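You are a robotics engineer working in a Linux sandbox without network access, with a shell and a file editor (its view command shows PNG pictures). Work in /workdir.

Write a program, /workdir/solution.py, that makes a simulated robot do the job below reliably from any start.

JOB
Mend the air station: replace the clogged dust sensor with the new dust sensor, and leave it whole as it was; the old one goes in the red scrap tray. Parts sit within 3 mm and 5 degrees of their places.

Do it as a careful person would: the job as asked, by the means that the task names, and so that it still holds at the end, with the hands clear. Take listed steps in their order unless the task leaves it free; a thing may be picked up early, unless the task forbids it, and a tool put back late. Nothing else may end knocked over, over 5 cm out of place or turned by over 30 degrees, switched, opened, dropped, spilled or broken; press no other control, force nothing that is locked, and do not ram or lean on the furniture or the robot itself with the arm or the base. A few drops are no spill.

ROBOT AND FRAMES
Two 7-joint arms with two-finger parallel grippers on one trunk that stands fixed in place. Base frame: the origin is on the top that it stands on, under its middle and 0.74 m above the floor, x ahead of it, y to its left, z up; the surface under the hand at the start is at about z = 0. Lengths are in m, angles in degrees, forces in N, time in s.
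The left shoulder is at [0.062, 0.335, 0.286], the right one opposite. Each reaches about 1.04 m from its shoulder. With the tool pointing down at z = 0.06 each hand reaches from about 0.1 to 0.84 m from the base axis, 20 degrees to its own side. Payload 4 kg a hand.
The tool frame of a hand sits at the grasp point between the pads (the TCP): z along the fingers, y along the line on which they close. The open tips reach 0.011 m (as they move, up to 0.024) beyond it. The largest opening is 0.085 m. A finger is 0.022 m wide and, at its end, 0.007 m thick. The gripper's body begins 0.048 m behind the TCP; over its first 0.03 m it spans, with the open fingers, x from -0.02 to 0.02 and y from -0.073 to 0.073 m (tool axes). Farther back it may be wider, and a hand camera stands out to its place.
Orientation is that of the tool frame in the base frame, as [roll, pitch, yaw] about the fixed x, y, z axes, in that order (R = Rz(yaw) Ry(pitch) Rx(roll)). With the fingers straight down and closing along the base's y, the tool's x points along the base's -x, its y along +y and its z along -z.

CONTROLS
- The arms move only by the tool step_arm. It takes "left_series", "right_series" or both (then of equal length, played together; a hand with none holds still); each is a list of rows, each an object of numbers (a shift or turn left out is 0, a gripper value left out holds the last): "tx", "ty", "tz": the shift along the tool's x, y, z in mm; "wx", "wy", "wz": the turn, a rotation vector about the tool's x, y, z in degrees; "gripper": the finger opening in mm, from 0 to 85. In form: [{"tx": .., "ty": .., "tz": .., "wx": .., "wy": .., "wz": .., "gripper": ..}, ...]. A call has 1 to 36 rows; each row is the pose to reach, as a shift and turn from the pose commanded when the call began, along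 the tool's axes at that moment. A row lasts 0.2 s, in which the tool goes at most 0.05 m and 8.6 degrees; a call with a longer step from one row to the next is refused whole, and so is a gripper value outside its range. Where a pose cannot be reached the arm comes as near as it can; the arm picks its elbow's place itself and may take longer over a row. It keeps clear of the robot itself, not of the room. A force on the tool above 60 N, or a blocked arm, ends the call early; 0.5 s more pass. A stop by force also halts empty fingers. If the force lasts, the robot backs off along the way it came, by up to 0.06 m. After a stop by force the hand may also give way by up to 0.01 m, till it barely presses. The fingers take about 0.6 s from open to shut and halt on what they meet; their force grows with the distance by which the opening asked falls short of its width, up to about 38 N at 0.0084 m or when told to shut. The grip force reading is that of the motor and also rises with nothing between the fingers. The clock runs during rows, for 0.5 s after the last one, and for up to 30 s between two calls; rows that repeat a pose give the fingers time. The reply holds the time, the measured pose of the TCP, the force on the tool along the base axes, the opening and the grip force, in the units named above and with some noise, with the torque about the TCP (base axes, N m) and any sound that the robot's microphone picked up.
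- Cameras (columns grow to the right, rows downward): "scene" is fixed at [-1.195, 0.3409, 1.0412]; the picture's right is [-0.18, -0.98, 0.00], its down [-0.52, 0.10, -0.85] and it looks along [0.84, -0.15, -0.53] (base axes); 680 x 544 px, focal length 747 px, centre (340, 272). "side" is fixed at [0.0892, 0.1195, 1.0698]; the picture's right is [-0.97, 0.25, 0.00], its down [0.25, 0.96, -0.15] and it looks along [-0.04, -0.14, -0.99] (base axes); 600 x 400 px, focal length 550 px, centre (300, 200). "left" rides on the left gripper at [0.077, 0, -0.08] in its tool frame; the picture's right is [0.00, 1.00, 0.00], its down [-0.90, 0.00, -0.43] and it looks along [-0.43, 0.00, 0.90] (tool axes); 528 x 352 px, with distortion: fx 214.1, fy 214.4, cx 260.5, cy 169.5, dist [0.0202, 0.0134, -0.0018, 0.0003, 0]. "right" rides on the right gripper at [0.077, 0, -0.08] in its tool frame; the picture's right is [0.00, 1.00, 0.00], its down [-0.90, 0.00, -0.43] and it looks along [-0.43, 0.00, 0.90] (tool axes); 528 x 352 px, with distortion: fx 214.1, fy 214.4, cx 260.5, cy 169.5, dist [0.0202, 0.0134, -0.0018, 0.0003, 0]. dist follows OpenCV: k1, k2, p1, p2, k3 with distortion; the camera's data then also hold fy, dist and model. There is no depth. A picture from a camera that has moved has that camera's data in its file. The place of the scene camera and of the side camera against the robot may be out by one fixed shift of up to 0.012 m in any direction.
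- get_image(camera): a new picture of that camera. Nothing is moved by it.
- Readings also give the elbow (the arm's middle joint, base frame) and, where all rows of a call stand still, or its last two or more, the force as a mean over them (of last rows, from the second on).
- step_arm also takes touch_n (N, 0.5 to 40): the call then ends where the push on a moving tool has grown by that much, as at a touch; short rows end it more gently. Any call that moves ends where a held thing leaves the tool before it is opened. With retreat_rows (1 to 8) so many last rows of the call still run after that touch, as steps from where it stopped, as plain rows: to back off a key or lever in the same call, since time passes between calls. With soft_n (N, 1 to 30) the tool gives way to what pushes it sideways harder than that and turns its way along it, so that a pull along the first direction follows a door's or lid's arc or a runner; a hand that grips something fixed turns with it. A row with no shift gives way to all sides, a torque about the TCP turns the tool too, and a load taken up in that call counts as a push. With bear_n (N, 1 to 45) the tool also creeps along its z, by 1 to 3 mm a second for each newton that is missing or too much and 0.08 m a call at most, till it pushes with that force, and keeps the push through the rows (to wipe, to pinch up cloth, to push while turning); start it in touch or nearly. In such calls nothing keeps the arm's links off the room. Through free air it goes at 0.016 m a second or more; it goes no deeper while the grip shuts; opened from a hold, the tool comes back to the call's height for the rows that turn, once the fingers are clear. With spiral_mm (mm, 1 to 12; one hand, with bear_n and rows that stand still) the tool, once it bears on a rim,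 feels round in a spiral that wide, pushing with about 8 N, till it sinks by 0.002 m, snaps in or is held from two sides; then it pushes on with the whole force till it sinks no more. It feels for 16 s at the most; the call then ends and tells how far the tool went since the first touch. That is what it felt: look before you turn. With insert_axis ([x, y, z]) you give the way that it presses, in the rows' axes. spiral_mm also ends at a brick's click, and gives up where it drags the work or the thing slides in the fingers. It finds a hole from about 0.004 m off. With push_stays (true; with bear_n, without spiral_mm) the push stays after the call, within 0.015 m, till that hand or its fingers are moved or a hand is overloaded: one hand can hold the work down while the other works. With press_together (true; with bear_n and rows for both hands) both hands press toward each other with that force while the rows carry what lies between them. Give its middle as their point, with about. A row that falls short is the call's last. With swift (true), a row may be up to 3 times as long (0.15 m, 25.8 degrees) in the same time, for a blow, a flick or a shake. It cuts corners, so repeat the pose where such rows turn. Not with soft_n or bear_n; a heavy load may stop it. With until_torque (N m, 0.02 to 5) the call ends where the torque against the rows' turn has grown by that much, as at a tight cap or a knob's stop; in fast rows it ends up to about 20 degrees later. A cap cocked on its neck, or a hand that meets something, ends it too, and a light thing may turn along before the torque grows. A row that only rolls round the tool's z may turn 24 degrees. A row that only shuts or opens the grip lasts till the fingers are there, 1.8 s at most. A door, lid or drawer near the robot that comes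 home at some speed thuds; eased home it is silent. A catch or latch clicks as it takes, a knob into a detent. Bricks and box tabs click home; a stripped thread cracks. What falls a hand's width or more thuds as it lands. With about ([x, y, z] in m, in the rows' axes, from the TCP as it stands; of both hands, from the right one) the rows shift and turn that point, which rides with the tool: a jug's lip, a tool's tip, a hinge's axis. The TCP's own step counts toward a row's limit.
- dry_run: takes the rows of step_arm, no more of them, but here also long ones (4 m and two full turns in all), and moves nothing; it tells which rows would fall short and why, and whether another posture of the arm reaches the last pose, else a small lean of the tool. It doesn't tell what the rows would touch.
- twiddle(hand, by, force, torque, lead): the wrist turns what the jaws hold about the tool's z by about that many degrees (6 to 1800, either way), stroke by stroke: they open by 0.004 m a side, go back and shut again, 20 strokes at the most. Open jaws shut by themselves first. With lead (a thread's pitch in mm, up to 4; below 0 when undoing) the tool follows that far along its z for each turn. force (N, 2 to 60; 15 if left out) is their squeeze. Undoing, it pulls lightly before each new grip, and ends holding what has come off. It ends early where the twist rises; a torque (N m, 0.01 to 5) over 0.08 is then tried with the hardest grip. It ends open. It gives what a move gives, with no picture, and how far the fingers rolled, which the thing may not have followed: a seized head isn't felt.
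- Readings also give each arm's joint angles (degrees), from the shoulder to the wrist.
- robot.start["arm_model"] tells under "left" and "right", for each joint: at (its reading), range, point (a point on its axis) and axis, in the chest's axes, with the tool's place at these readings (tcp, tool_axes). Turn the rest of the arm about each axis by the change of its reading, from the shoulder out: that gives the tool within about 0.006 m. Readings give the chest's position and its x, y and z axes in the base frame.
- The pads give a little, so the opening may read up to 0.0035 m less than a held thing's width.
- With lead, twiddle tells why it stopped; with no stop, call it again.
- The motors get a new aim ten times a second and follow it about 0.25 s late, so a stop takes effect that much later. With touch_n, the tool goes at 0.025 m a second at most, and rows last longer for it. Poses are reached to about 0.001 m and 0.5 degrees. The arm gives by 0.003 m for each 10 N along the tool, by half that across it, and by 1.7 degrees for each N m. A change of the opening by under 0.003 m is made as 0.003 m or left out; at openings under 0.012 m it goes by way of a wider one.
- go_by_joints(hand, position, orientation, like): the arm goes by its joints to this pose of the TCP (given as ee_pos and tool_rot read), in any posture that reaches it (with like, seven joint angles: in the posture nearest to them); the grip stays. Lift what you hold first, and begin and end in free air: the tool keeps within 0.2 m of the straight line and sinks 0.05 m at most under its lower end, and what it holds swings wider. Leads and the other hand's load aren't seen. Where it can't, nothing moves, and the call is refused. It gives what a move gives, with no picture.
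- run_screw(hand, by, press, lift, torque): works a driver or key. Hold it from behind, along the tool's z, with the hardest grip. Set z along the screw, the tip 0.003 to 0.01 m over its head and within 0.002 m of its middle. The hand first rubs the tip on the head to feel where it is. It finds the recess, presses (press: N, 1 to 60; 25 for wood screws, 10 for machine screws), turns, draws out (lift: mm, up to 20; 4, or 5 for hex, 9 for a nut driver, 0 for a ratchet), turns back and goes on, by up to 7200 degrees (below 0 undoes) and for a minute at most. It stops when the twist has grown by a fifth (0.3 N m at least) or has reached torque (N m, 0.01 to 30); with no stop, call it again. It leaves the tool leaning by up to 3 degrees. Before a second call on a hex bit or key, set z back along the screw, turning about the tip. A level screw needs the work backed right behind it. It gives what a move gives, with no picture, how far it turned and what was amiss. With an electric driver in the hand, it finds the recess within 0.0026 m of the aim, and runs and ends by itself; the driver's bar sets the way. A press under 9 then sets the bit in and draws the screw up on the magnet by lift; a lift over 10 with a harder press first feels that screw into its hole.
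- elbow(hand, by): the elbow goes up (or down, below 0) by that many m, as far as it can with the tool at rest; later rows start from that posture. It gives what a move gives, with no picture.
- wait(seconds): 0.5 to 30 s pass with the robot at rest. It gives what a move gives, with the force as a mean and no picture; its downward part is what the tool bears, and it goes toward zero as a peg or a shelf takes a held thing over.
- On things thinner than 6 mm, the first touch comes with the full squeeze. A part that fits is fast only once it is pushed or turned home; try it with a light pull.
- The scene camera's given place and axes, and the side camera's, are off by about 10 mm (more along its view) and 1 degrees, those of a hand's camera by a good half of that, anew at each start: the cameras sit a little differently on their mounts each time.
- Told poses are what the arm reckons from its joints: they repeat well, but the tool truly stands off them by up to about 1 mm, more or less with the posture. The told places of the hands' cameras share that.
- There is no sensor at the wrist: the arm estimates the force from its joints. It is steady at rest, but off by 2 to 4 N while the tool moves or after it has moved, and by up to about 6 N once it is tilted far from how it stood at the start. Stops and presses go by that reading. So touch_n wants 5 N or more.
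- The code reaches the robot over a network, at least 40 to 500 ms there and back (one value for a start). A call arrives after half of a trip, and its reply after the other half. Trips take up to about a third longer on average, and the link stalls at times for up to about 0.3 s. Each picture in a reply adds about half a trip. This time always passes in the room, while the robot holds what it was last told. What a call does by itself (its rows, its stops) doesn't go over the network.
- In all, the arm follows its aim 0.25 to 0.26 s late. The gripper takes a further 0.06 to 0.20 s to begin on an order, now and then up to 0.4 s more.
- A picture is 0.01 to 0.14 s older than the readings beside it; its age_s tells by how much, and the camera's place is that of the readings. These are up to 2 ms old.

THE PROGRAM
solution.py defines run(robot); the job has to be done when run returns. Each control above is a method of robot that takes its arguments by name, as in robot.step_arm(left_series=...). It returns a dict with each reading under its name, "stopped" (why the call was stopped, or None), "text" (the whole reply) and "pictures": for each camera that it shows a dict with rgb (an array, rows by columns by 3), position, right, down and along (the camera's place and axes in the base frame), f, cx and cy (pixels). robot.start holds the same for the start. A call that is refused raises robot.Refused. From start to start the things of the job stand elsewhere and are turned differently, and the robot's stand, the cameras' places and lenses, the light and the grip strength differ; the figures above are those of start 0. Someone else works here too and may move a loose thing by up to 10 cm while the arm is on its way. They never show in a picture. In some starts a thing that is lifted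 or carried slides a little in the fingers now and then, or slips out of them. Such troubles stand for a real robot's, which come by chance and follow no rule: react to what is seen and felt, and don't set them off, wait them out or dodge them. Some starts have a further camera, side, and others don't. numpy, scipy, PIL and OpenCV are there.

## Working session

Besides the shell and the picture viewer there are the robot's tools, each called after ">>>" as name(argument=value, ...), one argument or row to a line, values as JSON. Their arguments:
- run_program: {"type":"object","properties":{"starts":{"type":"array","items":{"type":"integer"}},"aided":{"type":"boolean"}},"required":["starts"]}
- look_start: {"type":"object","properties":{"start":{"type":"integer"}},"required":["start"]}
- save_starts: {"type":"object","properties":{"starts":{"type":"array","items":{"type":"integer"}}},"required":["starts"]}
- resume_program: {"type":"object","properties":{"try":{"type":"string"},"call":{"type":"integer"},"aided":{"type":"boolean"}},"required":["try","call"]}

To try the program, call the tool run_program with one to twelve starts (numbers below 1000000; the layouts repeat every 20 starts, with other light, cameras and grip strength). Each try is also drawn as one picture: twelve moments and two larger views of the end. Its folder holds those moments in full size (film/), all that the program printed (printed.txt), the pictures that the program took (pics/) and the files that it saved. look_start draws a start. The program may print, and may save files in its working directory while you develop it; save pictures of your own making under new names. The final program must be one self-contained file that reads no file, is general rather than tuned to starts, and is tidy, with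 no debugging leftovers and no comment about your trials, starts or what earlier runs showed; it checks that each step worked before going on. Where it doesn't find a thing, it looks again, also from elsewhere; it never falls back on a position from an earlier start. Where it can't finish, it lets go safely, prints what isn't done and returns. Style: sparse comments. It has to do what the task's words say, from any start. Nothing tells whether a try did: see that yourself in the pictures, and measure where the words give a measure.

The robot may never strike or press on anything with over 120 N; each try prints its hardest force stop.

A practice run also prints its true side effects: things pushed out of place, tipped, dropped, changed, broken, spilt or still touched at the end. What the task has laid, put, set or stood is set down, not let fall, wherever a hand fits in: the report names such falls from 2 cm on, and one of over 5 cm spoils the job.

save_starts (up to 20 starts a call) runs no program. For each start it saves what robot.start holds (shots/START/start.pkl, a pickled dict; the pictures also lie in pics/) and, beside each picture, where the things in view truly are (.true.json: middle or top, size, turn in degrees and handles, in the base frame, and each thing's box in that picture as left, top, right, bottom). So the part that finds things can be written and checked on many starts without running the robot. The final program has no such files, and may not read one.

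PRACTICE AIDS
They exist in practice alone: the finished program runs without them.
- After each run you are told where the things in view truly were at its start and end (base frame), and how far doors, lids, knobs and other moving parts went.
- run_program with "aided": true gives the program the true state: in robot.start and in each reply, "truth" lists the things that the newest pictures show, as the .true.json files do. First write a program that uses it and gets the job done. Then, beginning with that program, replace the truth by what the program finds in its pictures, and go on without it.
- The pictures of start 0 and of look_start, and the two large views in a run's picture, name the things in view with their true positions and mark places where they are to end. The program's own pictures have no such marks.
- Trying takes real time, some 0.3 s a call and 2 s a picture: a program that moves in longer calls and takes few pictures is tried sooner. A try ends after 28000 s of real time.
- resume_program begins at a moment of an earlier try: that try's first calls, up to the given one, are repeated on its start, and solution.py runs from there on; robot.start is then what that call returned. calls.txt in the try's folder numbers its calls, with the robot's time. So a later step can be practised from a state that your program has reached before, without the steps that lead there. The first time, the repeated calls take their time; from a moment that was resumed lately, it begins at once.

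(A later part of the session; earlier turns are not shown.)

View /tmp/bars56.png

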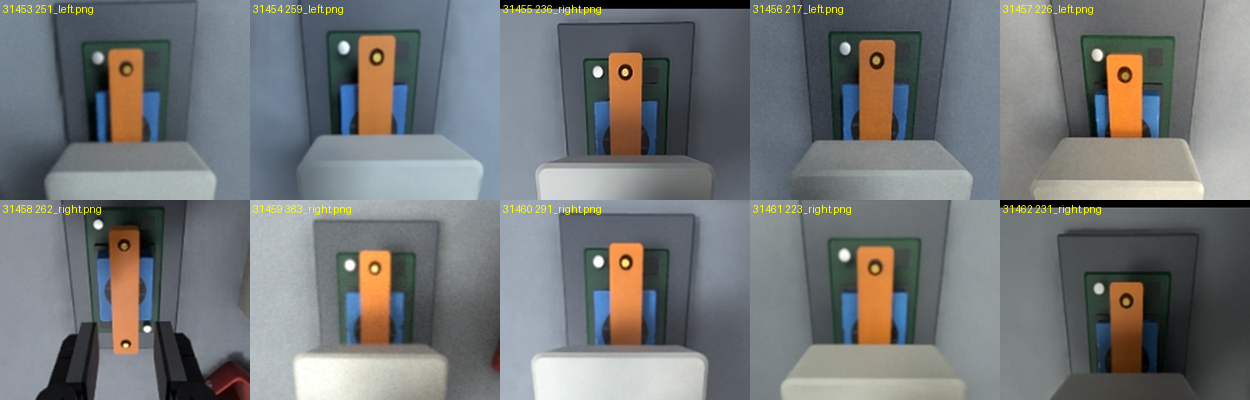

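View /tmp/bars57.png

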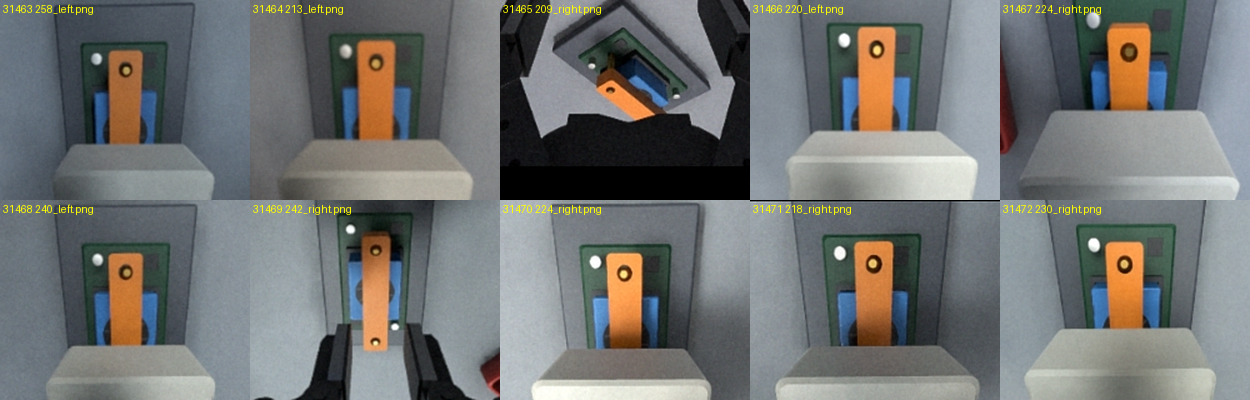

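View /workdir/runs/056_start31459/film.png

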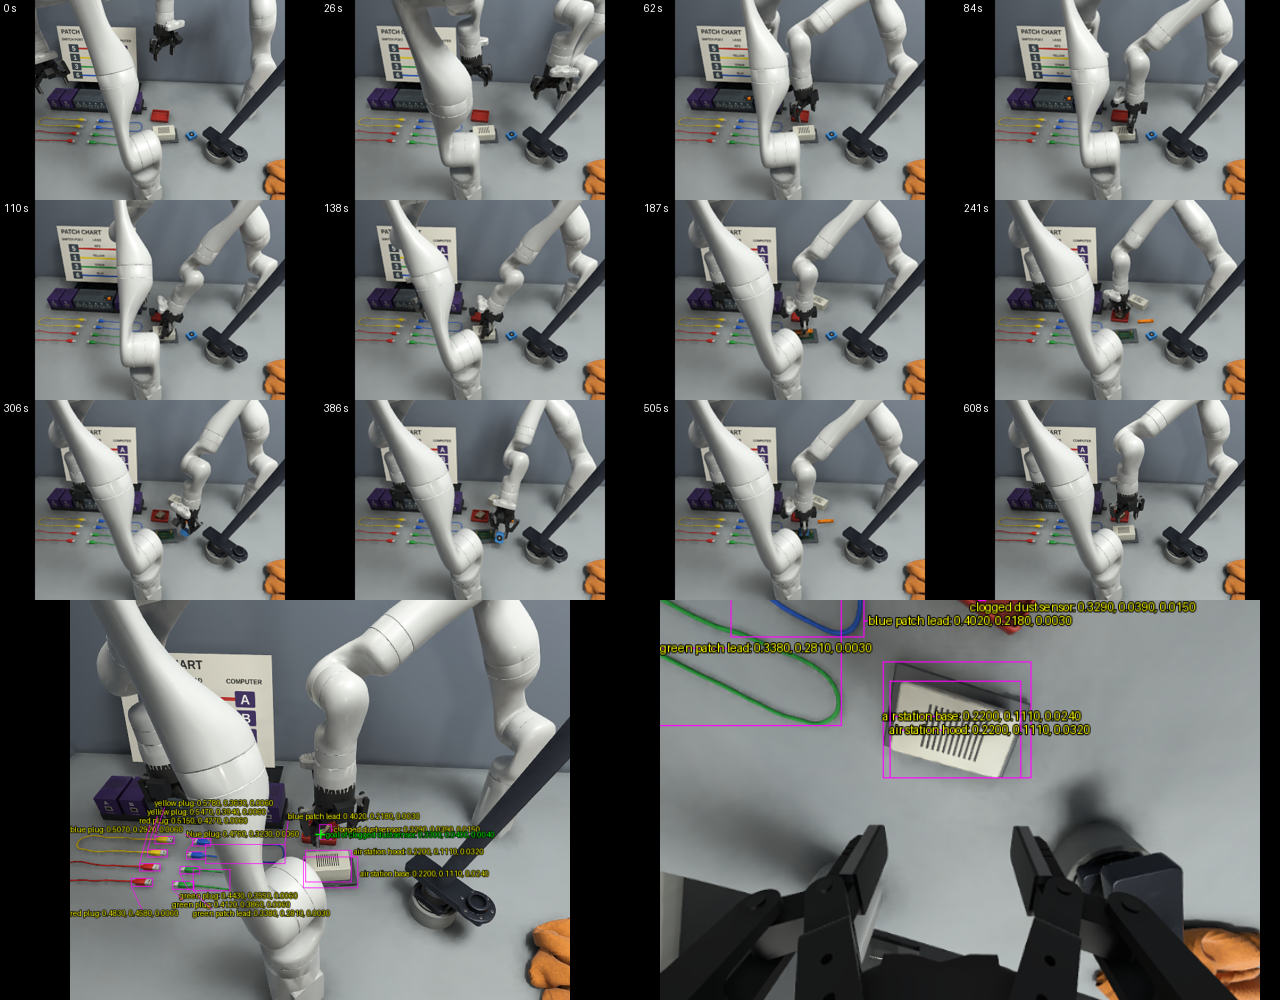

